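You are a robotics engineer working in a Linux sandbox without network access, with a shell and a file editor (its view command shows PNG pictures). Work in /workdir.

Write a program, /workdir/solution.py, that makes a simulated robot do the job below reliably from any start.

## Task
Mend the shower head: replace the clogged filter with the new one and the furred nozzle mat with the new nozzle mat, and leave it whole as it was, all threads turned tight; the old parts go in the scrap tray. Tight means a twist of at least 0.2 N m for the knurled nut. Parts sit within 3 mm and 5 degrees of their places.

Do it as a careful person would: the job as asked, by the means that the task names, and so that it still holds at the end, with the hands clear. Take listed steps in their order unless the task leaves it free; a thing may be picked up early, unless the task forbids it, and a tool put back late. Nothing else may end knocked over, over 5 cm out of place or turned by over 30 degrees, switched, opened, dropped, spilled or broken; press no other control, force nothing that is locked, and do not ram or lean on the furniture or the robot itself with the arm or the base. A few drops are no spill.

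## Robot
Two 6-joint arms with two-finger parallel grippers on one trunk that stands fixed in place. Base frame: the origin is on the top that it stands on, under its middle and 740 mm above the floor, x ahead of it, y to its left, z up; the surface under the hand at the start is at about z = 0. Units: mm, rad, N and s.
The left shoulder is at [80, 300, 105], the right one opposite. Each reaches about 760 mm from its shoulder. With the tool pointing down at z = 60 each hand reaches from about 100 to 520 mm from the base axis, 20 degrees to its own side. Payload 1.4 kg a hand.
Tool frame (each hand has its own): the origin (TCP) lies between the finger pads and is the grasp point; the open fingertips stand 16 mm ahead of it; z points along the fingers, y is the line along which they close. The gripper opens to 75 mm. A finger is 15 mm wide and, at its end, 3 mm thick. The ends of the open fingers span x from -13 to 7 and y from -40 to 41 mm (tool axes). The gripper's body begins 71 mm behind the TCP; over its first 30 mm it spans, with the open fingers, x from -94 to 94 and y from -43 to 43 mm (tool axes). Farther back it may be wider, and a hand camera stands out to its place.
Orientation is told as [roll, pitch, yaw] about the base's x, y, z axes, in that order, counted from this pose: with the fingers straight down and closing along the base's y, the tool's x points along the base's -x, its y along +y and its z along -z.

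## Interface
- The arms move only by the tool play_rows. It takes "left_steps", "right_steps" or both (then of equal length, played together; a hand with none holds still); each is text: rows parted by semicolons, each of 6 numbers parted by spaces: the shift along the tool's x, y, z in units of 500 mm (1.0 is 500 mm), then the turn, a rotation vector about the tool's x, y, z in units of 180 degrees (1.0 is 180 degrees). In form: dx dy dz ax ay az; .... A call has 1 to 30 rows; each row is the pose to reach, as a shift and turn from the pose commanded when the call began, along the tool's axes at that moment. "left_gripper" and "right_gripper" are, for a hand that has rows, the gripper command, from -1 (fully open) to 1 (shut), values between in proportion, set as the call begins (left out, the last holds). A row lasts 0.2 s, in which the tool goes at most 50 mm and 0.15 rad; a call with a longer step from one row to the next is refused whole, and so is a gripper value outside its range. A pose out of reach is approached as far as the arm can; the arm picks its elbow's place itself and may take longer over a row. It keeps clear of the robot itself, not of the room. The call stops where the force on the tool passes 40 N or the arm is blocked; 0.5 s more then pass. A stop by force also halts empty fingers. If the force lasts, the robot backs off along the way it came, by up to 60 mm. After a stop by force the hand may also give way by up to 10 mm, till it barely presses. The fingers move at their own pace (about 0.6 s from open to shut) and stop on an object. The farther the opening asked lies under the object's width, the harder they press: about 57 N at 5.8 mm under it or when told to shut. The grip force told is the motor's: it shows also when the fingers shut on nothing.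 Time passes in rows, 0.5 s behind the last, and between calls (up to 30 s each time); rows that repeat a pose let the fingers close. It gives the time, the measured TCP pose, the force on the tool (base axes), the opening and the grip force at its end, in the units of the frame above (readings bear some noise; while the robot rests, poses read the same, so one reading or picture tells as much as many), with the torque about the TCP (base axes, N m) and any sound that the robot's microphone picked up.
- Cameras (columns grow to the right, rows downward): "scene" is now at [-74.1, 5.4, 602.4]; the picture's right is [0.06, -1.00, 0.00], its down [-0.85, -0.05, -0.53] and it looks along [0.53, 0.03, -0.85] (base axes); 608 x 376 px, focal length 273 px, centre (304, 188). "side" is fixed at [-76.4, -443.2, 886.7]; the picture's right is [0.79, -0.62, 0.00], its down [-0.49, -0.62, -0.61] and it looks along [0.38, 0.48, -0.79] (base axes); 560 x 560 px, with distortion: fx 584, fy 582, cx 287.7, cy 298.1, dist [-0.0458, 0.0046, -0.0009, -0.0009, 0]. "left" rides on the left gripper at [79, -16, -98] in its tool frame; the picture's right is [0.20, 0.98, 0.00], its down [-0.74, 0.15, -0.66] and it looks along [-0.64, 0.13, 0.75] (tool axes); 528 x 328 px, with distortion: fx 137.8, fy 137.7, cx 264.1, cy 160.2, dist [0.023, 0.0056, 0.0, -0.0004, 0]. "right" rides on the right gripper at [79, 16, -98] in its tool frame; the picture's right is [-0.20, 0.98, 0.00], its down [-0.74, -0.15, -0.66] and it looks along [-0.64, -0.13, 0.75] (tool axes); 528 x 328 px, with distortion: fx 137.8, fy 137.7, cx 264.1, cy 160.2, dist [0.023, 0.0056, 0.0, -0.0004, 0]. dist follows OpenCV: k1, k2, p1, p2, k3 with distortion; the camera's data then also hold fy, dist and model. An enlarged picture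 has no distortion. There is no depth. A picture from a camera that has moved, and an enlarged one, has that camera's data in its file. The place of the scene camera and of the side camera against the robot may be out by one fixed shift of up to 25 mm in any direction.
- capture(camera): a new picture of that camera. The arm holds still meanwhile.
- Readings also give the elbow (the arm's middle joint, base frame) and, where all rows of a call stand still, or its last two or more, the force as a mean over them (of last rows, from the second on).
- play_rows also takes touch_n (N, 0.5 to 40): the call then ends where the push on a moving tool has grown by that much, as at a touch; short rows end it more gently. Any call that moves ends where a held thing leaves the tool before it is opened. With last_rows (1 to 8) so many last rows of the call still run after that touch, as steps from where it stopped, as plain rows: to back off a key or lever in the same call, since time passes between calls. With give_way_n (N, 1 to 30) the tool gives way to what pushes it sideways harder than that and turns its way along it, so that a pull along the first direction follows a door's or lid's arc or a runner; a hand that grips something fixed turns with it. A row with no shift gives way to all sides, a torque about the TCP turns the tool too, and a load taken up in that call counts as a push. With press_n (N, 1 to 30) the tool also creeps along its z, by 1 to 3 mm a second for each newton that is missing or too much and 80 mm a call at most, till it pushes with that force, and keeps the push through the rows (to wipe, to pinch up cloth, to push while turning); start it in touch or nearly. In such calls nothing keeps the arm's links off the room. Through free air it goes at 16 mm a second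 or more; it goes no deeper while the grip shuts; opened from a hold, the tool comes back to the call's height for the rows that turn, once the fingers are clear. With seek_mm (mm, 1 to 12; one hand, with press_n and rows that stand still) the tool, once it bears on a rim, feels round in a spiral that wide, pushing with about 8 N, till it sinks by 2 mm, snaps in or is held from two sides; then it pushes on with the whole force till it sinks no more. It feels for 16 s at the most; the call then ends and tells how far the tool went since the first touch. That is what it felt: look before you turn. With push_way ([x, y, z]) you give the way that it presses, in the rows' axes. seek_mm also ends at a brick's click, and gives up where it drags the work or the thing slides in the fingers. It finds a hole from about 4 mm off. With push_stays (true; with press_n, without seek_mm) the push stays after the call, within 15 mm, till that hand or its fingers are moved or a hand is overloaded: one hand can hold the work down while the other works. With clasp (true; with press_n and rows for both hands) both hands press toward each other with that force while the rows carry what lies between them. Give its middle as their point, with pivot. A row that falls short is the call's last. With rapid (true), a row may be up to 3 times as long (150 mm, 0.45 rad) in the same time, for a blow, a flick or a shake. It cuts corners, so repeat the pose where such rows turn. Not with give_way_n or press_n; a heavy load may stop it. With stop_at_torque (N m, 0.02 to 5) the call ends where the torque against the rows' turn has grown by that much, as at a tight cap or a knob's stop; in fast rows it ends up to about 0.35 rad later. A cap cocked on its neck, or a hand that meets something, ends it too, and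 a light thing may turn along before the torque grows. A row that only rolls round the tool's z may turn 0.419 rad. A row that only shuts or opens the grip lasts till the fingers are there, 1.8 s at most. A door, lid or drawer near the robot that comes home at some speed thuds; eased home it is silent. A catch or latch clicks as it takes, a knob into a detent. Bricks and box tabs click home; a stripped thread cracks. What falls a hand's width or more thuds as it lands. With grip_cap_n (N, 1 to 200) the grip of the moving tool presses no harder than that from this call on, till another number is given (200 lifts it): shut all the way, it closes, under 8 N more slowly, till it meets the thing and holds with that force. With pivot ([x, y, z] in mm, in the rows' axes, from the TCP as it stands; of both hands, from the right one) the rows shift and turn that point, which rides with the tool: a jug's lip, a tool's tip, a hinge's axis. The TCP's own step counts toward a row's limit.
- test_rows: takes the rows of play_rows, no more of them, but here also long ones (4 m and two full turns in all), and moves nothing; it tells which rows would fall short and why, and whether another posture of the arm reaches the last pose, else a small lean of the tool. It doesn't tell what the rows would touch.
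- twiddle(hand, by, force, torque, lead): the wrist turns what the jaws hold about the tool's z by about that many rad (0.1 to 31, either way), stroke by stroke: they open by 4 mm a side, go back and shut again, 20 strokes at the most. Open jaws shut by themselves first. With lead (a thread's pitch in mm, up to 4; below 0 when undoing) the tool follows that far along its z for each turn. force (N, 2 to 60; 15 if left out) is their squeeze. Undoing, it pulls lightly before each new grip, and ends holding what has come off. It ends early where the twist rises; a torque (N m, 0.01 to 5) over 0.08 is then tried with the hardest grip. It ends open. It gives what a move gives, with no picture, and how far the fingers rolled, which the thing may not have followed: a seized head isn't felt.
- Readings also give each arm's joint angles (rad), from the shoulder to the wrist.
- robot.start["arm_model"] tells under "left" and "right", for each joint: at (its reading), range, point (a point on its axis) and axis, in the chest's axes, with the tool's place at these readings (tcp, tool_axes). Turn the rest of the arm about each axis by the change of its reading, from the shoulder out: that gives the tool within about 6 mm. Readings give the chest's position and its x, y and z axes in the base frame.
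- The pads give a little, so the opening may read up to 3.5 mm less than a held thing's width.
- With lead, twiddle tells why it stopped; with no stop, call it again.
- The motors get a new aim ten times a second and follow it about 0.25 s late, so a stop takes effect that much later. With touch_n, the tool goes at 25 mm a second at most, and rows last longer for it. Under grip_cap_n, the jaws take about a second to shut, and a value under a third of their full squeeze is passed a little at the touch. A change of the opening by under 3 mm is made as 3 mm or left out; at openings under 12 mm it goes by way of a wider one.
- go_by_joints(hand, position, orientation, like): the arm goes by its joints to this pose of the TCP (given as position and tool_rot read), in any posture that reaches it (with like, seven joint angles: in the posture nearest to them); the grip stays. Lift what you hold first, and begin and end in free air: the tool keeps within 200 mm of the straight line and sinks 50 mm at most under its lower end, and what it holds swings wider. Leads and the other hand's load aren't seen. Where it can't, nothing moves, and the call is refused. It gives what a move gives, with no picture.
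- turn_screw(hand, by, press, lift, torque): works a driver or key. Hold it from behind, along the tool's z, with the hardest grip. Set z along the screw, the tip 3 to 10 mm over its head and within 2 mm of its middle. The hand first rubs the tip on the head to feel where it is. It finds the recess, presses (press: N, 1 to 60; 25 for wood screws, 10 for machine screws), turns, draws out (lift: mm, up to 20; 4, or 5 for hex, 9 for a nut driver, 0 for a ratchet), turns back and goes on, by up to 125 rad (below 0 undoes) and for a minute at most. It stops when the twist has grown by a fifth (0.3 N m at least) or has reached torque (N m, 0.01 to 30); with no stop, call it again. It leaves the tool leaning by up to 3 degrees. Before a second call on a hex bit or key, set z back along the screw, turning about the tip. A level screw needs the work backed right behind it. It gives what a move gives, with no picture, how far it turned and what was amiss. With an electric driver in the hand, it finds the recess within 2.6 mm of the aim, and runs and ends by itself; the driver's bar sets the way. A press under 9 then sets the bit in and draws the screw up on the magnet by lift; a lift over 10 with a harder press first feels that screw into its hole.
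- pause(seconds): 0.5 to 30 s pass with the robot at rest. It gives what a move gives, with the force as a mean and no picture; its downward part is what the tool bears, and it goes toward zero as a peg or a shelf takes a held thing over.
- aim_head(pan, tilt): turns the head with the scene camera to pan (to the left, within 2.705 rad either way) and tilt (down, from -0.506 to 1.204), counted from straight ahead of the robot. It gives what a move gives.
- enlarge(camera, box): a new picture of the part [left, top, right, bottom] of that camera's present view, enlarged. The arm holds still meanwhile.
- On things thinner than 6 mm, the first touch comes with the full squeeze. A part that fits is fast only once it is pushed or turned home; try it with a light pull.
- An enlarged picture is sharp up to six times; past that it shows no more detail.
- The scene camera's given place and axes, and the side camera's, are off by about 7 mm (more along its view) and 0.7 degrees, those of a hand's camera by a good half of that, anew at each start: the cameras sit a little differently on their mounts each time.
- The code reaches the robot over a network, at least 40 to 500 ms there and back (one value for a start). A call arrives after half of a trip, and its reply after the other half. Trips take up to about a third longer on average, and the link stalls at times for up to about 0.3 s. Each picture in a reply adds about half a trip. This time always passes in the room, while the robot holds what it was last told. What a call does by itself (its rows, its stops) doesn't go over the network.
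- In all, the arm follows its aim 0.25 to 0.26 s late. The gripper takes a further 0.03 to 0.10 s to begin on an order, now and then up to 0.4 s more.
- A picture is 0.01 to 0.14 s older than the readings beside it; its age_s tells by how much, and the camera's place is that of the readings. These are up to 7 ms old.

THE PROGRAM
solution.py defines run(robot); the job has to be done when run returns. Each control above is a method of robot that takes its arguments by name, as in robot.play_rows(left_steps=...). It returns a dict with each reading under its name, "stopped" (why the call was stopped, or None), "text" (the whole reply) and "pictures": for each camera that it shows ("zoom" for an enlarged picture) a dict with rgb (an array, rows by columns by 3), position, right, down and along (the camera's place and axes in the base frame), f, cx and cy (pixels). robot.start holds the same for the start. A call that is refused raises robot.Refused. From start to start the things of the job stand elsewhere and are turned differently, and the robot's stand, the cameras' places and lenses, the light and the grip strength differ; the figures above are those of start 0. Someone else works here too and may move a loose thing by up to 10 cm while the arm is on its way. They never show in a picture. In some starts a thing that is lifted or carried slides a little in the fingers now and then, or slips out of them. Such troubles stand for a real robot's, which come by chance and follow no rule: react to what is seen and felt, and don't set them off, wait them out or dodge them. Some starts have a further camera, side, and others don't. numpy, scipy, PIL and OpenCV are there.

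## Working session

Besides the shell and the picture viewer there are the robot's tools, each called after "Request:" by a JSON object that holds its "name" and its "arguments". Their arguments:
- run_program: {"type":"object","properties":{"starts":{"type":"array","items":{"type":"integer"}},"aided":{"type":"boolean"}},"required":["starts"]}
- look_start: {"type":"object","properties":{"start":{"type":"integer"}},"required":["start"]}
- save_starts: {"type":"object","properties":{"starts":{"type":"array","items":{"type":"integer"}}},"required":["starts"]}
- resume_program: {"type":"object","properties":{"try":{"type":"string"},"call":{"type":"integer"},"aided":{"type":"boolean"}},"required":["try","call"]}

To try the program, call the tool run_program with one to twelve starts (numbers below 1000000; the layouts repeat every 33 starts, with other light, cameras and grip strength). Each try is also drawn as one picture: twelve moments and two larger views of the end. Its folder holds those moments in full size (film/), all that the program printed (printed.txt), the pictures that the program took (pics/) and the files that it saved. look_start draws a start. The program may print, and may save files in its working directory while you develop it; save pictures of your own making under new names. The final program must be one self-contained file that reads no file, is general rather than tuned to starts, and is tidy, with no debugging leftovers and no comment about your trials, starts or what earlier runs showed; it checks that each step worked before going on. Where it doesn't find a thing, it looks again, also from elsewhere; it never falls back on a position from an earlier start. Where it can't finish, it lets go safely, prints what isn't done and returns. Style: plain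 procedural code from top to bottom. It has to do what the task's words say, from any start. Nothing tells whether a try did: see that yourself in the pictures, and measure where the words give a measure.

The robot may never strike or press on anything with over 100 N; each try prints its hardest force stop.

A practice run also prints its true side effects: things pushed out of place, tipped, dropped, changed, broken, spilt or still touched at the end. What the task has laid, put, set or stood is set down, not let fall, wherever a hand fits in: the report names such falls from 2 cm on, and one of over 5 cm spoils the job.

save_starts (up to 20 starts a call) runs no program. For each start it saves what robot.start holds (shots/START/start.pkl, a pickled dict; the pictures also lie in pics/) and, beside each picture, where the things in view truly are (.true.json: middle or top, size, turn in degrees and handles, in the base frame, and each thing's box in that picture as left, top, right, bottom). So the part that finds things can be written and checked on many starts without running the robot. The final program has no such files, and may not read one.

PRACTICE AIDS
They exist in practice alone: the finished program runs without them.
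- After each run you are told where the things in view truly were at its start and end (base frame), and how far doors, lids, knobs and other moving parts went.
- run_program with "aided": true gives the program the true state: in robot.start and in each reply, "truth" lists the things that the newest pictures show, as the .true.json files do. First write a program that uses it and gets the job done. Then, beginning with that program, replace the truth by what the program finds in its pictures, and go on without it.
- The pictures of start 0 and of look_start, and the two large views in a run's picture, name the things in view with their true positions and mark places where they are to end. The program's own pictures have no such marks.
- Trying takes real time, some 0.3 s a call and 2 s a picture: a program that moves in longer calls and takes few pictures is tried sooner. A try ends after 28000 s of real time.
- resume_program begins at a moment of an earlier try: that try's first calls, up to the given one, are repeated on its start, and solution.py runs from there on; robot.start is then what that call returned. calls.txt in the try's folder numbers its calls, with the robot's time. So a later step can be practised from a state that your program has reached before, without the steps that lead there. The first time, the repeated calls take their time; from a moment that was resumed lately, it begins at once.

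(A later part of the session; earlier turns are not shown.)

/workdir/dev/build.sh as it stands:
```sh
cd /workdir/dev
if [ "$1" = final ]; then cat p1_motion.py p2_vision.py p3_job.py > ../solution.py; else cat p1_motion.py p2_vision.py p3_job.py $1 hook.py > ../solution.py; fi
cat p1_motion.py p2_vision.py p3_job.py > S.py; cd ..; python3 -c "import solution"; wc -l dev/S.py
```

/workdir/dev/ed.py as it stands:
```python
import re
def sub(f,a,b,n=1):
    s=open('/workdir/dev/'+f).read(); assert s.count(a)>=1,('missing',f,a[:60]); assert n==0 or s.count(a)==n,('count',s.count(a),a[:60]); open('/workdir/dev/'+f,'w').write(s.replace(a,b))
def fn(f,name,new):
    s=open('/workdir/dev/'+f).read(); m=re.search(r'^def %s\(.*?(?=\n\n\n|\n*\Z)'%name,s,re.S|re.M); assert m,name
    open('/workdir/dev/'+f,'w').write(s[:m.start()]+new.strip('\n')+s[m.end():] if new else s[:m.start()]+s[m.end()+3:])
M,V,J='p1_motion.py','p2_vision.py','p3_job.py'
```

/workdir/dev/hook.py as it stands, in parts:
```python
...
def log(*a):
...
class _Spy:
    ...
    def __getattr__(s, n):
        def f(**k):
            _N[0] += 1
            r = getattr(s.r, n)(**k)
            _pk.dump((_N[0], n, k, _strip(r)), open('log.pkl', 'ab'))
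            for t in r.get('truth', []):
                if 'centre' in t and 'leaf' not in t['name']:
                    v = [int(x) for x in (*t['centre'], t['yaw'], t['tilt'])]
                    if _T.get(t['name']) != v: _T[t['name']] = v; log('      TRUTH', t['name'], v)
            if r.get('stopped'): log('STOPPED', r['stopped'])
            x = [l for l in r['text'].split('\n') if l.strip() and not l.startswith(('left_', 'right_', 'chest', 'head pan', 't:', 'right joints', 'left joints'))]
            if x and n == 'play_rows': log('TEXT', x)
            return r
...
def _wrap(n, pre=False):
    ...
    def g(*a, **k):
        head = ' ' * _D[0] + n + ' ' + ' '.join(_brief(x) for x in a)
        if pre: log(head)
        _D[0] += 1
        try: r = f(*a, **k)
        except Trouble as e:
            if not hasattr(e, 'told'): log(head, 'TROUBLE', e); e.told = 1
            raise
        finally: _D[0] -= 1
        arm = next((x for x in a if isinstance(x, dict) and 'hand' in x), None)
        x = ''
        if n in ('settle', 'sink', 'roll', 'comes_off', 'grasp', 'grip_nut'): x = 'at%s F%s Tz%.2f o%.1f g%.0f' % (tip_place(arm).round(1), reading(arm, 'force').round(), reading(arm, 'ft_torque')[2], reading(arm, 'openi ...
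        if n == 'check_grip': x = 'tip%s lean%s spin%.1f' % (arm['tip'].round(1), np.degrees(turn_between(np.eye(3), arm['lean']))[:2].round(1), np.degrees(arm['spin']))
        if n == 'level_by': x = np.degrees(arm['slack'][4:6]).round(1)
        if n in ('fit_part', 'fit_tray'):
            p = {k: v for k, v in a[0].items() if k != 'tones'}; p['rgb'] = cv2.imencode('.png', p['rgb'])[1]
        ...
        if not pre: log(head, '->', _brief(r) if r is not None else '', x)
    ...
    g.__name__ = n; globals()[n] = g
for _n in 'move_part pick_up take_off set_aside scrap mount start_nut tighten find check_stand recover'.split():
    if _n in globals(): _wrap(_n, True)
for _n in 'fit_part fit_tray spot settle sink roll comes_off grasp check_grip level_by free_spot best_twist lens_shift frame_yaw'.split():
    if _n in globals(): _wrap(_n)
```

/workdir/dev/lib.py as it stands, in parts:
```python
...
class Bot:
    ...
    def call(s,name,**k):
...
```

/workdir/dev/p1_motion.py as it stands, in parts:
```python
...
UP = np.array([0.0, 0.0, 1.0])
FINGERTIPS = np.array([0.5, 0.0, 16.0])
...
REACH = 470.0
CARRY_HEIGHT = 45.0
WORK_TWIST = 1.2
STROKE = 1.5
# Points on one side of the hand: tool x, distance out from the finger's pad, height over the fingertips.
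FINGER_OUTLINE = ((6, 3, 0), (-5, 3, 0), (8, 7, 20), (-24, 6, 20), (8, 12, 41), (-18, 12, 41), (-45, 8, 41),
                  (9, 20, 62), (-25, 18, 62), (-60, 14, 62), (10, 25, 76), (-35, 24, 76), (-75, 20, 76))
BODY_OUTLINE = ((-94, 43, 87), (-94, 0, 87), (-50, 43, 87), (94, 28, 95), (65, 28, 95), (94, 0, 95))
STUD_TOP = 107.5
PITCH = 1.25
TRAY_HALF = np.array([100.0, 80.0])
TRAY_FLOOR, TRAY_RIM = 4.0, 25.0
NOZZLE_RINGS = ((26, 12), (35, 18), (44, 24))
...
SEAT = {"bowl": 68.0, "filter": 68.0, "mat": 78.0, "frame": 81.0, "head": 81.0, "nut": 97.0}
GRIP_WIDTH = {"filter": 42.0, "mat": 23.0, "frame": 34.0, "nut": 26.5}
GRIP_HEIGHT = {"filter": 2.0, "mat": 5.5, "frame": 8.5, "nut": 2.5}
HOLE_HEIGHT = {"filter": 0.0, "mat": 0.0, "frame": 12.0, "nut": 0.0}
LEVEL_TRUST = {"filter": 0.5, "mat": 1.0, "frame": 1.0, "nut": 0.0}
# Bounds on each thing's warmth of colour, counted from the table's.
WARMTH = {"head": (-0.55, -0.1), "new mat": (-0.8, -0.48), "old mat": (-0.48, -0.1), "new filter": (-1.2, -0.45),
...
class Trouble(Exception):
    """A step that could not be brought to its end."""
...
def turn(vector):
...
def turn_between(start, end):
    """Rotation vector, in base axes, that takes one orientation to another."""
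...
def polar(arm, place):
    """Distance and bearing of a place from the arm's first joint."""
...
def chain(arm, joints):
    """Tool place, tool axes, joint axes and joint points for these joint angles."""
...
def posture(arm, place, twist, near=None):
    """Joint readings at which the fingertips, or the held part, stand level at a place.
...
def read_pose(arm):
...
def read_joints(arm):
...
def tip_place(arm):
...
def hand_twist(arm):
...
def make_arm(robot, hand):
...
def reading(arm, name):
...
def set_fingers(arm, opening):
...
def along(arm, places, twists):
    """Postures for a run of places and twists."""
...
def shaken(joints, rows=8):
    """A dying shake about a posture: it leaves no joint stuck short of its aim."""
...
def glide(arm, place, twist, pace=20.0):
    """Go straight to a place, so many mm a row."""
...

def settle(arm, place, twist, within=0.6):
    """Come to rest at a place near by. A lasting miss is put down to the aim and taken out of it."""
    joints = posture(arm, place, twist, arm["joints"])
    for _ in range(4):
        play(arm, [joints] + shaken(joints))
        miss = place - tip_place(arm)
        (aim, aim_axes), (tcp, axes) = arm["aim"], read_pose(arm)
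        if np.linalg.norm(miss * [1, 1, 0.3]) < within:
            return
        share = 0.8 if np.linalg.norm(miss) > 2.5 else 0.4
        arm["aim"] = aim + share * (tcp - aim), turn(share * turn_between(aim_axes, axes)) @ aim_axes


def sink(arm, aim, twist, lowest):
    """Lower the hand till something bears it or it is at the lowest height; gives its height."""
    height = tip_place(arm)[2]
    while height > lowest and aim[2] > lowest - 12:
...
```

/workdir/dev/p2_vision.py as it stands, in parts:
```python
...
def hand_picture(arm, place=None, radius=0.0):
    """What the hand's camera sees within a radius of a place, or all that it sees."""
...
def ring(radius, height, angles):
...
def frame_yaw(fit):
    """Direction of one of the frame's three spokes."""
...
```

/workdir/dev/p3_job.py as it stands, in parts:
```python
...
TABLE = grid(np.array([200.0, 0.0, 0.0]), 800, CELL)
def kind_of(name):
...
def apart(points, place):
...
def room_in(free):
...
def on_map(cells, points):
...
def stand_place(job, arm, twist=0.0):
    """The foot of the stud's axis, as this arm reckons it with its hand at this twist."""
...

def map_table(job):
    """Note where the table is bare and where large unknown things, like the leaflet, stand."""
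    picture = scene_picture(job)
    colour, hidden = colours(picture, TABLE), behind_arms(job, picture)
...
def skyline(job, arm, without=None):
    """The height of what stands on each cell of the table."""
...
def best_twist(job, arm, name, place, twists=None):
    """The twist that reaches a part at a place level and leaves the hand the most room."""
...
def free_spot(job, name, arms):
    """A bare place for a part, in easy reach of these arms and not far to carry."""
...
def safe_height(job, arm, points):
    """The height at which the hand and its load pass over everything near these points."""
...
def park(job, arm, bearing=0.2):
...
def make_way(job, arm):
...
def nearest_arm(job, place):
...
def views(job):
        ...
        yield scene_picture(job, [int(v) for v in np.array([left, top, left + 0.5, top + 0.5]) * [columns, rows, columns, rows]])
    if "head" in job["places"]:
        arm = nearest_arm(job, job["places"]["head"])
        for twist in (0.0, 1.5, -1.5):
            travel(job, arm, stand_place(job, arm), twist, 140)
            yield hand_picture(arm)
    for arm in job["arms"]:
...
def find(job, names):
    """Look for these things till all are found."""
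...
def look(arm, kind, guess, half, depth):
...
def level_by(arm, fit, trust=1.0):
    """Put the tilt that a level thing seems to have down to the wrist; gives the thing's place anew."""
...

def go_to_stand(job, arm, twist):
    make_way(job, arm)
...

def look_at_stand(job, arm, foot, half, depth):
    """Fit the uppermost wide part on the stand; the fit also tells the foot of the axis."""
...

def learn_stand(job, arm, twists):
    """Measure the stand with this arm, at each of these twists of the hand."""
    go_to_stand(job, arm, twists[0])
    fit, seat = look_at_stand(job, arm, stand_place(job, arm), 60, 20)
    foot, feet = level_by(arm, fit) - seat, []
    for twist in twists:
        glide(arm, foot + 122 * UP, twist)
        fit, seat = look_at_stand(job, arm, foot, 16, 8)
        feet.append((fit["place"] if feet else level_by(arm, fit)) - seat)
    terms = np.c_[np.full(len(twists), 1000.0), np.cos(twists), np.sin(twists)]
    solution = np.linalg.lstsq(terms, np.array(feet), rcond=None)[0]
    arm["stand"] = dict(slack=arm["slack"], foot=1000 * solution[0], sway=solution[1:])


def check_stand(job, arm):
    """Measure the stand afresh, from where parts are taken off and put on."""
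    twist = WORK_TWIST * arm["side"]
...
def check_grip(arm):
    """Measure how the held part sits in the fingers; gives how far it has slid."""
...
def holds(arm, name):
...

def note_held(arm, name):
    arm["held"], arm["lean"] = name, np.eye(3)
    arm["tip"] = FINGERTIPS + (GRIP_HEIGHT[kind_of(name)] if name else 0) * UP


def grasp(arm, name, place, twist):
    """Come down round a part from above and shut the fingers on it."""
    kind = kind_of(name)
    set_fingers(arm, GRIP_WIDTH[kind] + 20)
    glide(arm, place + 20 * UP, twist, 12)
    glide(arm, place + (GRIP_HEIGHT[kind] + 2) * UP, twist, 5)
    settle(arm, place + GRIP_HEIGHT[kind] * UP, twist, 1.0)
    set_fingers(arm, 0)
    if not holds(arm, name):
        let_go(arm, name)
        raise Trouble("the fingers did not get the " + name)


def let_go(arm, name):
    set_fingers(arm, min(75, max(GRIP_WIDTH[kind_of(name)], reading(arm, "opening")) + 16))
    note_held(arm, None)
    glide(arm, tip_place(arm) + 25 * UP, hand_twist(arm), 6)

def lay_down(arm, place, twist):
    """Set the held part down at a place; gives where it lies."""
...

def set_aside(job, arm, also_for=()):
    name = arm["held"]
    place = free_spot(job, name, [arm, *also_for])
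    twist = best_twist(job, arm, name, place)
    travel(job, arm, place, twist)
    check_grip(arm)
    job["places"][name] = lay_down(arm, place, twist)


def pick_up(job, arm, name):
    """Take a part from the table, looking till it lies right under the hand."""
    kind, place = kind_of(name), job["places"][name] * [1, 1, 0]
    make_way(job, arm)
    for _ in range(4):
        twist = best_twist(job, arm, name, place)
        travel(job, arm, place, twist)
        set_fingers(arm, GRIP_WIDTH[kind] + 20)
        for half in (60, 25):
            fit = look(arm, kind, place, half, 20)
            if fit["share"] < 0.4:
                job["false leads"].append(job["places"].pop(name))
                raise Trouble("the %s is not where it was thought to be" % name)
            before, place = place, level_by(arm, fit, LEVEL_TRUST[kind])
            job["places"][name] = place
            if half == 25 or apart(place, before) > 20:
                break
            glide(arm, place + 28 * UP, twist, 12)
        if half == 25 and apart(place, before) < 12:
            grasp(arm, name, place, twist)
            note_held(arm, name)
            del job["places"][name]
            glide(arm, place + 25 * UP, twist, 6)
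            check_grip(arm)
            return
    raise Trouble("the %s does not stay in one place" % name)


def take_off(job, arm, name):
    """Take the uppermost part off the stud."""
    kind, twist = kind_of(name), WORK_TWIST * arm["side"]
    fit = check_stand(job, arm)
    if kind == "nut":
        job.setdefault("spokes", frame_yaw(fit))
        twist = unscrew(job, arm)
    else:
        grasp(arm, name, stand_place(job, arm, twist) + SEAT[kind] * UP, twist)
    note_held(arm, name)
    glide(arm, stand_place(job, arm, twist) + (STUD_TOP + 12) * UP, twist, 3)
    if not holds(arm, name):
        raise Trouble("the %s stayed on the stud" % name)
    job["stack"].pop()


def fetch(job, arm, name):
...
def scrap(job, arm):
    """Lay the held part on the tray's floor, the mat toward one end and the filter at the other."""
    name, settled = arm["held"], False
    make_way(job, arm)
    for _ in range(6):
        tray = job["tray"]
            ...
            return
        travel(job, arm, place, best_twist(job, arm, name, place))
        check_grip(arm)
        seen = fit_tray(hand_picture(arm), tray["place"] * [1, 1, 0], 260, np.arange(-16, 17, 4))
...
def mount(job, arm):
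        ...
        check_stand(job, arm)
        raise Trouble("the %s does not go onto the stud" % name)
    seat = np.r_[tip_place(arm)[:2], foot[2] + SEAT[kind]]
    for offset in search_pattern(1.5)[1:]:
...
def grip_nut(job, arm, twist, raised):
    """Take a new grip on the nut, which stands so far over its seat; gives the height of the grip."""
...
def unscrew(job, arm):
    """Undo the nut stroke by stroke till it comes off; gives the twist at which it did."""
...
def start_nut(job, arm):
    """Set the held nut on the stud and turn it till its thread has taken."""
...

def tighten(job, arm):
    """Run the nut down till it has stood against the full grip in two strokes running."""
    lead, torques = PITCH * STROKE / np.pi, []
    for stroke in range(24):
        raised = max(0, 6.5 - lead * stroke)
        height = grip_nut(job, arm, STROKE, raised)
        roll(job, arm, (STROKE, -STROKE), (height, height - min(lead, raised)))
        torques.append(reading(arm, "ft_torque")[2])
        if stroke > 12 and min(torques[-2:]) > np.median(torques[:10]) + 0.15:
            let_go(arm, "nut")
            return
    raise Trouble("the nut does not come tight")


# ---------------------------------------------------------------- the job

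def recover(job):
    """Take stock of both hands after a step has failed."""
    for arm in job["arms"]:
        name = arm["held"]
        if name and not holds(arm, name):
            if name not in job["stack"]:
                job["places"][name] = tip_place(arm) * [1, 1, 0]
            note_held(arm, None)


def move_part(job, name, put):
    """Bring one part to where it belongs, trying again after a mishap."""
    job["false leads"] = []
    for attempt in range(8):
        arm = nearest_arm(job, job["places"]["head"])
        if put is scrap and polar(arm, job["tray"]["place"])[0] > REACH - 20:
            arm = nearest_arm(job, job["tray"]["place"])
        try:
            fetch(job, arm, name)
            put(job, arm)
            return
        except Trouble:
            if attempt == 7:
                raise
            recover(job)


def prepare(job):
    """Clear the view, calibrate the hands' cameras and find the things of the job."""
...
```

```bash
cd /workdir/dev; mkdir -p bak1; cp p?_*.py bak1/
cat > e1.py <<'E'
from ed import *
sub(M,'''WORK_TWIST = 1.2
''','''WORK_TWIST = 1.2
LEANS = (0.0, 0.2, -0.2, 0.4, -0.4)
''')
sub(M,'''PITCH = 1.25
''','''PITCH = 1.25
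TIGHT = 0.25
''')
fn(M,'play','''
def rows_text(arm, poses):
    start, axes = arm["aim"]
    rows = [np.r_[(p - start) @ axes / 500, turn_between(axes, r) @ axes / np.pi] for p, r in poses]
    return ";".join(" ".join("%.7f" % v for v in row) for row in rows)


def in_reach(arm, postures):
    """Whether the arm can run through these postures without meeting the robot."""
    poses = [chain(arm, postures[int(k)])[:2] for k in np.linspace(0, len(postures) - 1, 30).round()]
    return "fall short" not in arm["robot"].test_rows(**{arm["hand"] + "_steps": rows_text(arm, poses)})["text"]


def play(arm, postures, opening=None, **limits):
    """Run the arm through these postures, a row each, or more where the step is long."""
    poses, arm["parked"] = [arm["aim"]], False
    for joints in postures:
        (start, start_axes), (end, end_axes) = poses[-1], chain(arm, joints)[:2]
        swing = turn_between(start_axes, end_axes)
        count = int(max(np.linalg.norm(end - start) / 40, np.linalg.norm(swing) / 0.145)) + 1
        poses += [(start + (end - start) * k / count, turn(swing * k / count) @ start_axes)
                  for k in range(1, count + 1)]
    for first in range(1, len(poses), 30):
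        batch = poses[first:first + 30]
        order = {arm["hand"] + "_steps": rows_text(arm, batch), **limits}
        if opening is not None:
            order[arm["hand"] + "_gripper"] = 1 - opening / 37.5
        reply = arm["reply"] = arm["robot"].play_rows(**order)
        arm["aim"], arm["joints"] = batch[-1], postures[-1]
        if reply["stopped"] or "out of reach" in reply["text"]:
            arm["aim"], arm["joints"] = read_pose(arm), read_joints(arm)
            raise Trouble("the %s arm came to a halt: %s" % (arm["hand"], reply["stopped"] or "out of reach"))
''')
fn(M,'settle','''
def settle(arm, place, twist, within=0.6):
    """Come to rest at a place near by. A lasting miss is put down to the aim and taken out of it."""
    joints, before = posture(arm, place, twist, arm["joints"]), np.inf
    for _ in range(4):
        play(arm, [joints] + shaken(joints))
        miss = place - tip_place(arm)
        (aim, aim_axes), (tcp, axes) = arm["aim"], read_pose(arm)
        if np.linalg.norm(miss * [1, 1, 0.3]) < within:
            return
        if np.linalg.norm(miss) > max(4.5, 0.7 * before):
            raise Trouble("something is in the %s hand's way" % arm["hand"])
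        before = np.linalg.norm(miss)
        share = 0.8 if before > 2.5 else 0.4
        arm["aim"] = aim + share * (tcp - aim), turn(share * turn_between(aim_axes, axes)) @ aim_axes
''')
open(M,'a').write('''

def rub(arm, aim, twist, swing=4.0):
    """Rub to and fro through a place, in one direction after another."""
    rows = np.arange(25)
    play(arm, along(arm, aim + ring(swing * np.sin(rows * np.pi / 2), 0, rows // 4 * 2.0), twist))
''')

fn(J,'best_twist','''
def hand_outline(arm, opening):
    """Points of the open hand, and points on its camera's line of sight, in tool axes."""
    side = np.r_[np.add(FINGER_OUTLINE, [0, opening / 2, 0]), BODY_OUTLINE]
    return (np.r_[side * [1, 1, -1], side * [1, -1, -1]] + FINGERTIPS,
            np.linspace(FINGERTIPS, arm["camera"]["position"], 12)[3:])


def rated_grips(job, arm, name, place):
    """The twists and leans for a part at a place, best first, by the room that they leave the hand."""
    kind, heights = kind_of(name), skyline(job, arm, name)
    gaps = {top: room_in(heights < top) - room_in(heights >= top) for top in np.unique(heights)[1:]}
    outline, sight = hand_outline(arm, GRIP_WIDTH[kind] + 18)
    place = place + (0 if arm["held"] else GRIP_HEIGHT[kind]) * UP
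    grips, present_twist = [], hand_twist(arm)
    for lean in LEANS[:1] if arm["held"] else LEANS:
        posed, joints = leaning(arm, lean), None
        for twist in np.linspace(-1.9, 1.9, 27):
            joints = posture(posed, place, twist, joints)
            tcp, axes = chain(arm, joints + arm["slack"])[:2]
            points = (tcp + np.r_[outline, sight] @ axes.T)[None]
            room = np.min([np.maximum(on_map(gap, points), 2 * (points[..., 2] - top)) for top, gap in gaps.items()], 0)[0]
            score = min(room[:len(outline)].min(), 25) + 0.4 * min(room[len(outline):].min(), 15)
            score -= 85 * np.arccos(min(1, -axes[2] @ posed["lean"][:, 2]))
            score -= 1.5 * abs(twist - present_twist) + 6 * (lean != 0) + 12 * abs(lean)
            score -= sum(4 + 25 * np.exp(-6 * (twist - failed) ** 2) for hand, failed in job["failed grips"] if hand == arm["hand"])
            grips.append((score, twist, lean))
    return sorted(grips, reverse=True)


def go_over(job, arm, name, place):
    """Go over a place with the best grip in which the arm can come down to it; gives the twist."""
    make_way(job, arm)
    for _, twist, lean in rated_grips(job, arm, name, place):
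        postures = route(job, arm, place, twist, lean=lean)
        posed = {**leaning(arm, lean), "joints": postures[-1]}
        around = place + np.r_[ring(6, 30, np.arange(4) * np.pi / 2), ring(6, -3, np.arange(8) * np.pi / 4)]
        if in_reach(arm, postures[::2] + along(posed, around, twist)):
            travel(job, arm, place, twist, lean=lean)
            return twist
    job["failed grips"] += [(arm["hand"], twist) for twist in (-1.5, -0.5, 0.5, 1.5)]
    raise Trouble("the %s arm does not reach the place of the %s" % (arm["hand"], name))
''')
sub(J,'0, 250)','0, 150)')
fn(J,'travel','''
def leaning(arm, lean):
    """The arm with its hand tipped about the line of its fingers; a load is kept level instead."""
    return arm if arm["held"] else {**arm, "lean": turn([0, lean, 0])}


def route(job, arm, place, twist, height=0.0, lean=0.0):
    """Postures that rise, cross the table and end over a place, at a safe height or the one given.

    The hand turns only on the stretch that is clear of the arm's foot and of the trunk."""
    start, start_twist = tip_place(arm), hand_twist(arm)
    count = int(max(apart(start, place) / 18, abs(twist - start_twist) / 0.12, (height - start[2]) / 15)) + 2
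    distance, bearing = polar(arm, np.linspace(start, place, count))
    if count > 3:
        distance, bearing = np.maximum(distance, 195), np.maximum(bearing * arm["side"], -1.15) * arm["side"]
    middle = np.r_[arm["foot"], 0] + ring(distance, 0, bearing)
    out = np.linspace(start, middle[0], int(apart(start, middle[0]) / 18) + 1)
    back = np.linspace(place, middle[-1], int(apart(place, middle[-1]) / 18) + 1)[::-1]
    path = np.r_[out, middle, back]
    path[:, 2] = np.maximum(safe_height(job, arm, path), np.linspace(min(start[2], 150), height, len(path)))
    rise = np.linspace(start, path[0], int(abs(path[0, 2] - start[2]) / 12) + 2)
    postures = along(arm, np.r_[rise, path[1:len(out)]], start_twist)
    twists = np.r_[np.linspace(start_twist, twist, count), np.full(len(back), twist)]
    return postures + along({**leaning(arm, lean), "joints": postures[-1]}, path[len(out):], twists)


def travel(job, arm, place, twist, height=0.0, lean=0.0):
    play(arm, route(job, arm, place, twist, height, lean))
    arm["lean"] = leaning(arm, lean)["lean"]
''')
sub(J,'''        arm = nearest_arm(job, job["places"]["head"])
        for twist in (0.0, 1.5, -1.5):
            travel(job, arm, stand_place(job, arm), twist, 140)
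            yield hand_picture(arm)''','''        for twist in (0.0, 1.5, -1.5):
            go_to_stand(job, job["main"], twist, 140)
            yield hand_picture(job["main"])''')
sub(J,'if "head" in job["places"]:','if "main" in job:')
fn(J,'go_to_stand','''
def go_to_stand(job, arm, twist, height=0.0):
    make_way(job, arm)
    if arm["stand"]:
        arm["slack"] = arm["stand"]["slack"]
    travel(job, arm, stand_place(job, arm, twist), twist, height)
''')
fn(J,'look_at_stand','''
def look_at_stand(arm, kind, foot, half, depth):
    fit = look(arm, kind, foot + SEAT[kind] * UP, half, depth)
    if fit["share"] < 0.4:
        raise Trouble("the %s is not seen on the stand" % kind)
    return fit
''')
fn(J,'learn_stand','''
def learn_stand(job, arm, twists):
    """Measure the stand with this arm by its uppermost wide part, at each of these twists of the hand."""
    kind = ("bowl", "bowl", "mat", "frame", "head")[len(job["stack"])]
    go_to_stand(job, arm, twists[0])
    foot, feet = level_by(arm, look_at_stand(arm, kind, stand_place(job, arm), 60, 20)) - SEAT[kind] * UP, []
    for twist in twists:
        glide(arm, foot + 122 * UP, twist)
        fit = look_at_stand(arm, kind, foot, 16, 8)
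        feet.append((fit["place"] if feet else level_by(arm, fit)) - SEAT[kind] * UP)
    terms = np.c_[np.full(len(twists), 1000.0), np.cos(twists), np.sin(twists)]
    solution = np.linalg.lstsq(terms, np.array(feet), rcond=None)[0]
    arm["stand"] = dict(slack=arm["slack"], foot=1000 * solution[0], sway=solution[1:], looks=0)
''')
fn(J,'check_stand','''
def check_stand(job, arm, kind):
    """Fit a part on the stand, with its miss from its seat; the rigid parts also refine the stand's place."""
    twist = WORK_TWIST * arm["side"]
    if arm["stand"] is None:
        learn_stand(job, arm, [twist])
    go_to_stand(job, arm, twist)
    stand, foot = arm["stand"], stand_place(job, arm, twist)
    play(arm, shaken(posture(arm, foot + 119 * UP, twist, arm["joints"])), 75)
    fit = look_at_stand(arm, kind, foot + 12 * UP, 14, 20)
    fit["miss"] = fit["place"] - foot - SEAT[kind] * UP
    if kind in ("head", "frame", "bowl") and np.linalg.norm(fit["miss"]) < 3:
        stand["looks"] += 1
        stand["foot"] = stand["foot"] + fit["miss"] / min(stand["looks"], 3)
    return fit
''')
fn(J,'note_held','''
def note_held(arm, name):
    arm["held"] = name
    arm["tip"] = FINGERTIPS + (GRIP_HEIGHT[kind_of(name)] if name else 0) * arm["lean"][:, 2]
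''')
fn(J,'grasp','''
def grasp(arm, name, place, twist):
    """Come down round a part from above and shut the fingers on it."""
    kind = kind_of(name)
    grip = place + (GRIP_HEIGHT[kind] + 4 * abs(arm["lean"][0, 2])) * UP
    set_fingers(arm, GRIP_WIDTH[kind] + 18)
    glide(arm, place + 22 * UP, twist, 12)
    settle(arm, place + 22 * UP, twist, 1.5)
    glide(arm, grip, twist, 5)
    if tip_place(arm)[2] > grip[2] + 6:
        raise Trouble("the fingers do not get down beside the " + name)
    settle(arm, grip, twist, 1.0)
    set_fingers(arm, 0)
    if not holds(arm, name):
        let_go(arm, name)
        raise Trouble("the fingers did not get the " + name)
''')
fn(J,'set_aside','''
def set_aside(job, arm, also_for=()):
    name = arm["held"]
    place = free_spot(job, name, [arm, *also_for])
    twist = go_over(job, arm, name, place)
    check_grip(arm)
    job["places"][name] = lay_down(arm, place, twist)
''')
fn(J,'pick_up','''
def pick_up(job, arm, name):
    """Take a part from the table, looking till it lies right under the hand."""
    kind, place = kind_of(name), job["places"][name] * [1, 1, 0]
    if arm["stand"] is None and apart(place, job["places"]["head"]) < 150:
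        learn_stand(job, arm, [WORK_TWIST * arm["side"]])
    trust = 1.0 if kind in ("mat", "frame") else 0.5 * (kind == "filter" and arm["stand"] is None)
    for _ in range(5):
        twist = go_over(job, arm, name, place)
        set_fingers(arm, GRIP_WIDTH[kind] + 18)
        first = look(arm, kind, place, 60, 20)
        if first["share"] < 0.4:
            job["false leads"].append(job["places"].pop(name))
            raise Trouble("the %s is not where it was thought to be" % name)
        before, place = place, level_by(arm, first, trust)
        job["places"][name] = place
        if apart(place, before) > 15:
            continue
        glide(arm, place + 28 * UP, twist, 12)
        second = look(arm, kind, place, 25, 12)
        job["failed grips"].append((arm["hand"], twist))
        if second["share"] > 0.6 * first["share"] and apart(second["place"], place) < 12:
            place = job["places"][name] = level_by(arm, second, trust)
            grasp(arm, name, place, twist)
            note_held(arm, name)
            del job["places"][name], job["failed grips"][:]
            glide(arm, place + 25 * UP, twist, 6)
            check_grip(arm)
            return
    raise Trouble("the %s does not stay in one place" % name)
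''')
sub(M,'''LEVEL_TRUST = {"filter": 0.5, "mat": 1.0, "frame": 1.0, "nut": 0.0}
''','')
fn(J,'take_off','''
def take_off(job, arm, name):
    """Take the uppermost part off the stud."""
    kind, twist = kind_of(name), WORK_TWIST * arm["side"]
    if kind == "nut":
        job.setdefault("spokes", frame_yaw(check_stand(job, arm, "head")))
        twist = unscrew(job, arm)
    else:
        fit = check_stand(job, arm, kind)
        grasp(arm, name, fit["place"] - fit["miss"] * (np.linalg.norm(fit["miss"]) < 8), twist)
    note_held(arm, name)
    glide(arm, stand_place(job, arm, twist) + (STUD_TOP + 12) * UP, twist, 3)
    if not holds(arm, name):
        raise Trouble("the %s stayed on the stud" % name)
    job["stack"].pop()
''')
fn(J,'fetch','''
def choose_taker(job, arm, name):
    """The arm that is to take a part up: this one, unless the other is much better placed."""
    if name in job["stack"]:
        return arm if polar(arm, job["places"]["head"])[0] < REACH - 20 else job["main"]
    if name not in job["places"]:
        find(job, [name])
    place = job["places"][name]
    able = [other for other in job["arms"] if polar(other, place)[0] < REACH] or [nearest_arm(job, place)]
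    return max(able, key=lambda other: rated_grips(job, other, name, place)[0][0] + 14 * (other is arm))


def fetch(job, arm, name):
    """Get a part upright into this hand, by way of a free place on the table if need be."""
    for _ in range(4):
        taker = next((other for other in job["arms"] if other["held"] == name), None)
        if taker is None:
            taker = choose_taker(job, arm, name)
            (take_off if name in job["stack"] else pick_up)(job, taker, name)
        if taker is arm and arm["lean"][2, 2] > np.cos(0.1):
            return
        set_aside(job, taker, [arm])
    raise Trouble("the %s cannot be handed over" % name)
''')
sub(J,'''        travel(job, arm, place, best_twist(job, arm, name, place))
''','''        go_over(job, arm, name, place)
''')
sub(J,'''    name, settled = arm["held"], False
    make_way(job, arm)
''','''    name, settled = arm["held"], False
''')
fn(J,'roll','''
def roll(job, arm, twists, heights, offset=0.0, **limits):
    """Turn the hand about the stud from one twist and height to another."""
    count = int(abs(twists[1] - twists[0]) / 0.14) + 2
    twists = np.linspace(*twists, count)
    places = [stand_place(job, arm, twist) + offset + height * UP for twist, height in zip(twists, np.linspace(*heights, count))]
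    play(arm, along(arm, places, twists), **limits)
''')
fn(J,'tighten','''
def tighten(job, arm):
    """Run the nut down till it has stood against the torque in two strokes running."""
    lead, free_torques, firm = PITCH * STROKE / np.pi, [], 0
    while firm < 2:
        raised = max(0, 6.5 - lead * len(free_torques))
        height = grip_nut(job, arm, STROKE, raised)
        try:
            roll(job, arm, (STROKE, -STROKE), (height, height - min(lead, raised)), stop_at_torque=TIGHT)
        except Trouble:
            pass
        torque = reading(arm, "ft_torque")[2]
        if "torque" in str(arm["reply"]["stopped"]) or torque > np.median(free_torques[:8] or torque) + TIGHT:
            firm += 1
        else:
            free_torques, firm = free_torques + [torque], 0
        if len(free_torques) > 24:
            raise Trouble("the nut does not come tight")
    let_go(arm, "nut")
    if len(free_torques) < 8:
        raise Trouble("the nut binds before it is down")


def fasten(job, arm):
    start_nut(job, arm)
    tighten(job, arm)
''')
fn(J,'move_part','''
def move_part(job, name, put):
    """Bring one part to where it belongs, trying again after a mishap."""
    job["false leads"], job["failed grips"] = [], []
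    for attempt in range(8):
        arm = job["main"]
        if put is scrap and polar(arm, job["tray"]["place"])[0] > REACH - 20:
            arm = nearest_arm(job, job["tray"]["place"])
        try:
            fetch(job, arm, name)
            put(job, arm)
            return
        except Trouble:
            if attempt == 7:
                raise
            recover(job)
''')
sub(J,'''    arm = nearest_arm(job, job["places"]["head"])
    learn_stand''','''    arm = job["main"] = nearest_arm(job, job["places"]["head"])
    learn_stand''')
sub(J,'''    map_table(job)
    return arm
''','''    map_table(job)
''')
sub(J,'''    check_stand(job, arm)
        raise Trouble("the %s does not go''','''    pass
        raise Trouble("the %s does not go''')
sub(J,'''    let_go(arm, name)
    check_stand(job, arm)''','''    let_go(arm, name)
    check_stand(job, arm, kind)''')
fn(J,'run','''
def withdraw(job, arm):
    """Set down what the hand still holds and take the hand clear."""
    try:
        if arm["held"] and arm["held"] not in job["stack"]:
            set_aside(job, arm)
        set_fingers(arm, 75)
        park(job, arm)
    except (Trouble, job["robot"].Refused) as trouble:
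        print("The %s hand is not back in its place: %s." % (arm["hand"], trouble))


def run(robot):
    job = {"robot": robot, "arms": [make_arm(robot, "left"), make_arm(robot, "right")],
           "stack": ["old filter", "old mat", "frame", "nut"], "places": {}, "false leads": [], "failed grips": [],
           "scene shift": np.zeros(3), "bare": np.zeros(TABLE.shape[:2], bool), "tall": np.zeros(TABLE.shape[:2], bool)}
    steps = [("unscrewing the nut", "nut", set_aside), ("taking the frame off", "frame", set_aside),
             ("scrapping the furred mat", "old mat", scrap), ("scrapping the clogged filter", "old filter", scrap),
             ("fitting the new filter", "new filter", mount), ("fitting the new mat", "new mat", mount),
             ("refitting the frame", "frame", mount), ("tightening the nut", "nut", fasten)]
    try:
        prepare(job)
        while steps:
            move_part(job, *steps[0][1:])
            del steps[0]
        print("The shower head is mended.")
    except (Trouble, robot.Refused) as trouble:
        print("Not done: %s, because %s." % (", ".join(step[0] for step in steps), trouble))
    for arm in sorted(job["arms"], key=lambda arm: arm["parked"]):
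        withdraw(job, arm)
''')
sub('hook.py',"'right joints', 'left joints'","'right joints', 'left joints', 'stops so far', 'stopped in'")
sub('hook.py',"free_spot best_twist","free_spot go_over choose_taker rub")
sub('hook.py',"('settle', 'sink',","('settle', 'rub', 'sink',")
E
python3 e1.py
cat > x1.py <<'E'

def run(robot):
    job = {"robot": robot, "arms": [make_arm(robot, "left"), make_arm(robot, "right")],
           "stack": ["old filter", "old mat", "frame", "nut"], "places": {}, "false leads": [], "failed grips": [],
           "scene shift": np.zeros(3), "bare": np.zeros(TABLE.shape[:2], bool), "tall": np.zeros(TABLE.shape[:2], bool)}
    prepare(job); arm=job['main']; rng=np.random.default_rng(int(abs(job['places']['head'][0])))
    move_part(job,'nut',set_aside)
    for name in ('frame','old mat'):
        fetch(job,arm,name); kind=kind_of(name); twist=WORK_TWIST*arm['side']; mouth=STUD_TOP-HOLE_HEIGHT[kind]
        for trial in range(24):
            sw,dep=[(3,2),(5,2),(3,4),(5,4),(7,4),(7,2)][trial%6]
            foot=stand_place(job,arm,twist); glide(arm,foot+(mouth+7)*UP,twist,4)
            if trial%3==0: check_grip(arm)
            off=ring(rng.uniform(0,2.0),0,rng.uniform(0,6.3)); aim=foot+off+(mouth+5)*UP
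            settle(arm,aim,twist); rec=[]
            for k in range(5):
                h=sink(arm,aim,twist,foot[2]+mouth-13)
                rec.append(np.r_[(tip_place(arm)-foot)[:2],h-foot[2]-mouth].round(1).tolist())
                if h<foot[2]+mouth-13 or k==4 or (k==2 and h>foot[2]+mouth-3): break
                rub(arm,np.r_[aim[:2],h-dep],twist,sw)
                aim=np.r_[aim[:2],tip_place(arm)[2]-1]
            log('EXP',(kind,sw,dep,off[:2].round(1).tolist(),rec))
        glide(arm,foot+(STUD_TOP+12)*UP,twist,4)
        set_aside(job,arm)
E
sh build.sh x1.py
```

```text
1215 dev/S.py
```

Request:
{"name": "run_program", "arguments": {"starts": [33,39,44]}}

```text
start 33: the program ran to its end; ended at 1650 s after 895 calls; force stops 0; side effects: none; picture: runs/019_start33/film.png
truly, at the start (base frame, mm): new filter middle [228.0, 116.0, 5.0], turned 20.0 degrees; new nozzle mat middle [418.0, 229.0, 8.0], turned -94.0 degrees; face frame middle [283.0, -13.0, 89.0], turned -90.0 degrees; knurled nut middle [283.0, -13.0, 105.0], turned -90.0 degrees; furred nozzle mat middle [283.0, -13.0, 85.0], turned -90.0 degrees; scrap tray top [300.0, -274.0, 4.0], turned -117.0 degrees; scrap tray middle [300.0, -274.0, 13.0], turned -117.0 degrees; shower head leaflet middle [619.0, 89.0, 133.0], turned -94.0 degrees
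truly, at the end (base frame, mm): new filter middle [228.0, 116.0, 5.0], turned 20.0 degrees; new nozzle mat middle [418.0, 229.0, 8.0], turned -94.0 degrees; face frame middle [154.0, -108.0, 8.0], turned -86.0 degrees; knurled nut middle [402.0, -144.0, 8.0], turned -39.0 degrees; clogged filter middle [283.0, -14.0, 73.0], turned -91.0 degrees; furred nozzle mat middle [241.0, -491.0, 8.0], turned 178.0 degrees; scrap tray top [300.0, -274.0, 4.0], turned -117.0 degrees; scrap tray middle [300.0, -274.0, 13.0], turned -117.0 degrees; shower head leaflet middle [619.0, 89.0, 133.0], turned -94.0 degrees

start 39: the program crashed; ended at 1145 s after 578 calls; force stops 0; side effects: none; picture: runs/019_start39/film.png
truly, at the start (base frame, mm): new filter middle [422.0, 22.0, 5.0], turned 101.0 degrees; new nozzle mat middle [327.0, 231.0, 8.0], turned -20.0 degrees; face frame middle [297.0, 16.0, 89.0], turned -84.0 degrees; knurled nut middle [297.0, 16.0, 105.0], turned -84.0 degrees; furred nozzle mat middle [297.0, 16.0, 85.0], turned -84.0 degrees; scrap tray top [261.0, -227.0, 4.0], turned -55.0 degrees; scrap tray middle [261.0, -227.0, 13.0], turned -55.0 degrees; shower head leaflet middle [614.0, -40.0, 133.0], turned -91.0 degrees
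truly, at the end (base frame, mm): new filter middle [422.0, 22.0, 5.0], turned 101.0 degrees; new nozzle mat middle [327.0, 231.0, 8.0], turned -20.0 degrees; face frame middle [161.0, -64.0, 11.0], turned -136.0 degrees; knurled nut middle [224.0, 165.0, 8.0], turned 5.0 degrees; clogged filter middle [297.0, 16.0, 73.0], turned -84.0 degrees; furred nozzle mat middle [161.0, -64.0, 8.0], turned -159.0 degrees; scrap tray top [261.0, -227.0, 4.0], turned -55.0 degrees; scrap tray middle [261.0, -227.0, 13.0], turned -55.0 degrees; shower head leaflet middle [614.0, -40.0, 133.0], turned -91.0 degrees
Traceback (most recent call last):
  File "solution.py", line 1270, in run
    _run(_Spy(robot))
    ~~~~^^^^^^^^^^^^^
  File "solution.py", line 1224, in run
    fetch(job,arm,name); kind=kind_of(name); twist=WORK_TWIST*arm['side']; mouth=STUD_TOP-HOLE_HEIGHT[kind]
    ~~~~~^^^^^^^^^^^^^^
  File "solution.py", line 975, in fetch
    (take_off if name in job["stack"] else pick_up)(job, taker, name)
    ~~~~~~~~~~~~~~~~~~~~~~~~~~~~~~~~~~~~~~~~~~~~~~~^^^^^^^^^^^^^^^^^^
  File "solution.py", line 1289, in g
    try: r = f(*a, **k)
             ~^^^^^^^^^
  File "solution.py", line 950, in take_off
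    grasp(arm, name, fit["place"] - fit["miss"] * (np.linalg.norm(fit["miss"]) < 8), twist)
    ~~~~~^^^^^^^^^^^^^^^^^^^^^^^^^^^^^^^^^^^^^^^^^^^^^^^^^^^^^^^^^^^^^^^^^^^^^^^^^^^^^^^^^^
  File "solution.py", line 1289, in g
    try: r = f(*a, **k)
             ~^^^^^^^^^
  File "solution.py", line 882, in grasp
    raise Trouble("the fingers did not get the " + name)
<run_path>.Trouble: the fingers did not get the old mat

start 44: the program crashed; ended at 1109 s after 563 calls; force stops 0; side effects: rose old filter is still touched; picture: runs/019_start44/film.png
truly, at the start (base frame, mm): new filter middle [210.0, -159.0, 5.0], turned -133.0 degrees; new nozzle mat middle [187.0, -6.0, 8.0], turned -41.0 degrees; face frame middle [356.0, -222.0, 89.0], turned -47.0 degrees; knurled nut middle [356.0, -222.0, 105.0], turned -47.0 degrees; furred nozzle mat middle [356.0, -222.0, 85.0], turned -47.0 degrees; scrap tray top [496.0, -408.0, 4.0], turned -69.0 degrees; scrap tray middle [496.0, -408.0, 13.0], turned -69.0 degrees; shower head leaflet middle [612.0, -133.0, 133.0], turned -35.0 degrees
truly, at the end (base frame, mm): new filter middle [210.0, -159.0, 5.0], turned -133.0 degrees; new nozzle mat middle [187.0, -6.0, 8.0], turned -41.0 degrees; face frame middle [245.0, -313.0, 11.0], turned -64.0 degrees; knurled nut middle [329.0, -375.0, 8.0], turned -58.0 degrees; clogged filter middle [357.0, -221.0, 73.0], turned -51.0 degrees; furred nozzle mat middle [245.0, -313.0, 8.0], turned -64.0 degrees; scrap tray top [496.0, -408.0, 4.0], turned -69.0 degrees; scrap tray middle [496.0, -408.0, 13.0], turned -69.0 degrees; shower head leaflet middle [612.0, -133.0, 133.0], turned -35.0 degrees
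Traceback (most recent call last):
  File "solution.py", line 1270, in run
    _run(_Spy(robot))
    ~~~~^^^^^^^^^^^^^
  File "solution.py", line 1224, in run
    fetch(job,arm,name); kind=kind_of(name); twist=WORK_TWIST*arm['side']; mouth=STUD_TOP-HOLE_HEIGHT[kind]
    ~~~~~^^^^^^^^^^^^^^
  File "solution.py", line 975, in fetch
    (take_off if name in job["stack"] else pick_up)(job, taker, name)
    ~~~~~~~~~~~~~~~~~~~~~~~~~~~~~~~~~~~~~~~~~~~~~~~^^^^^^^^^^^^^^^^^^
  File "solution.py", line 1289, in g
    try: r = f(*a, **k)
             ~^^^^^^^^^
  File "solution.py", line 950, in take_off
    grasp(arm, name, fit["place"] - fit["miss"] * (np.linalg.norm(fit["miss"]) < 8), twist)
    ~~~~~^^^^^^^^^^^^^^^^^^^^^^^^^^^^^^^^^^^^^^^^^^^^^^^^^^^^^^^^^^^^^^^^^^^^^^^^^^^^^^^^^^
  File "solution.py", line 1289, in g
    try: r = f(*a, **k)
             ~^^^^^^^^^
  File "solution.py", line 878, in grasp
    settle(arm, grip, twist, 1.0)
    ~~~~~~^^^^^^^^^^^^^^^^^^^^^^^
  File "solution.py", line 1289, in g
    try: r = f(*a, **k)
             ~^^^^^^^^^
  File "solution.py", line 238, in settle
    raise Trouble("something is in the %s hand's way" % arm["hand"])
<run_path>.Trouble: something is in the right hand's way
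```

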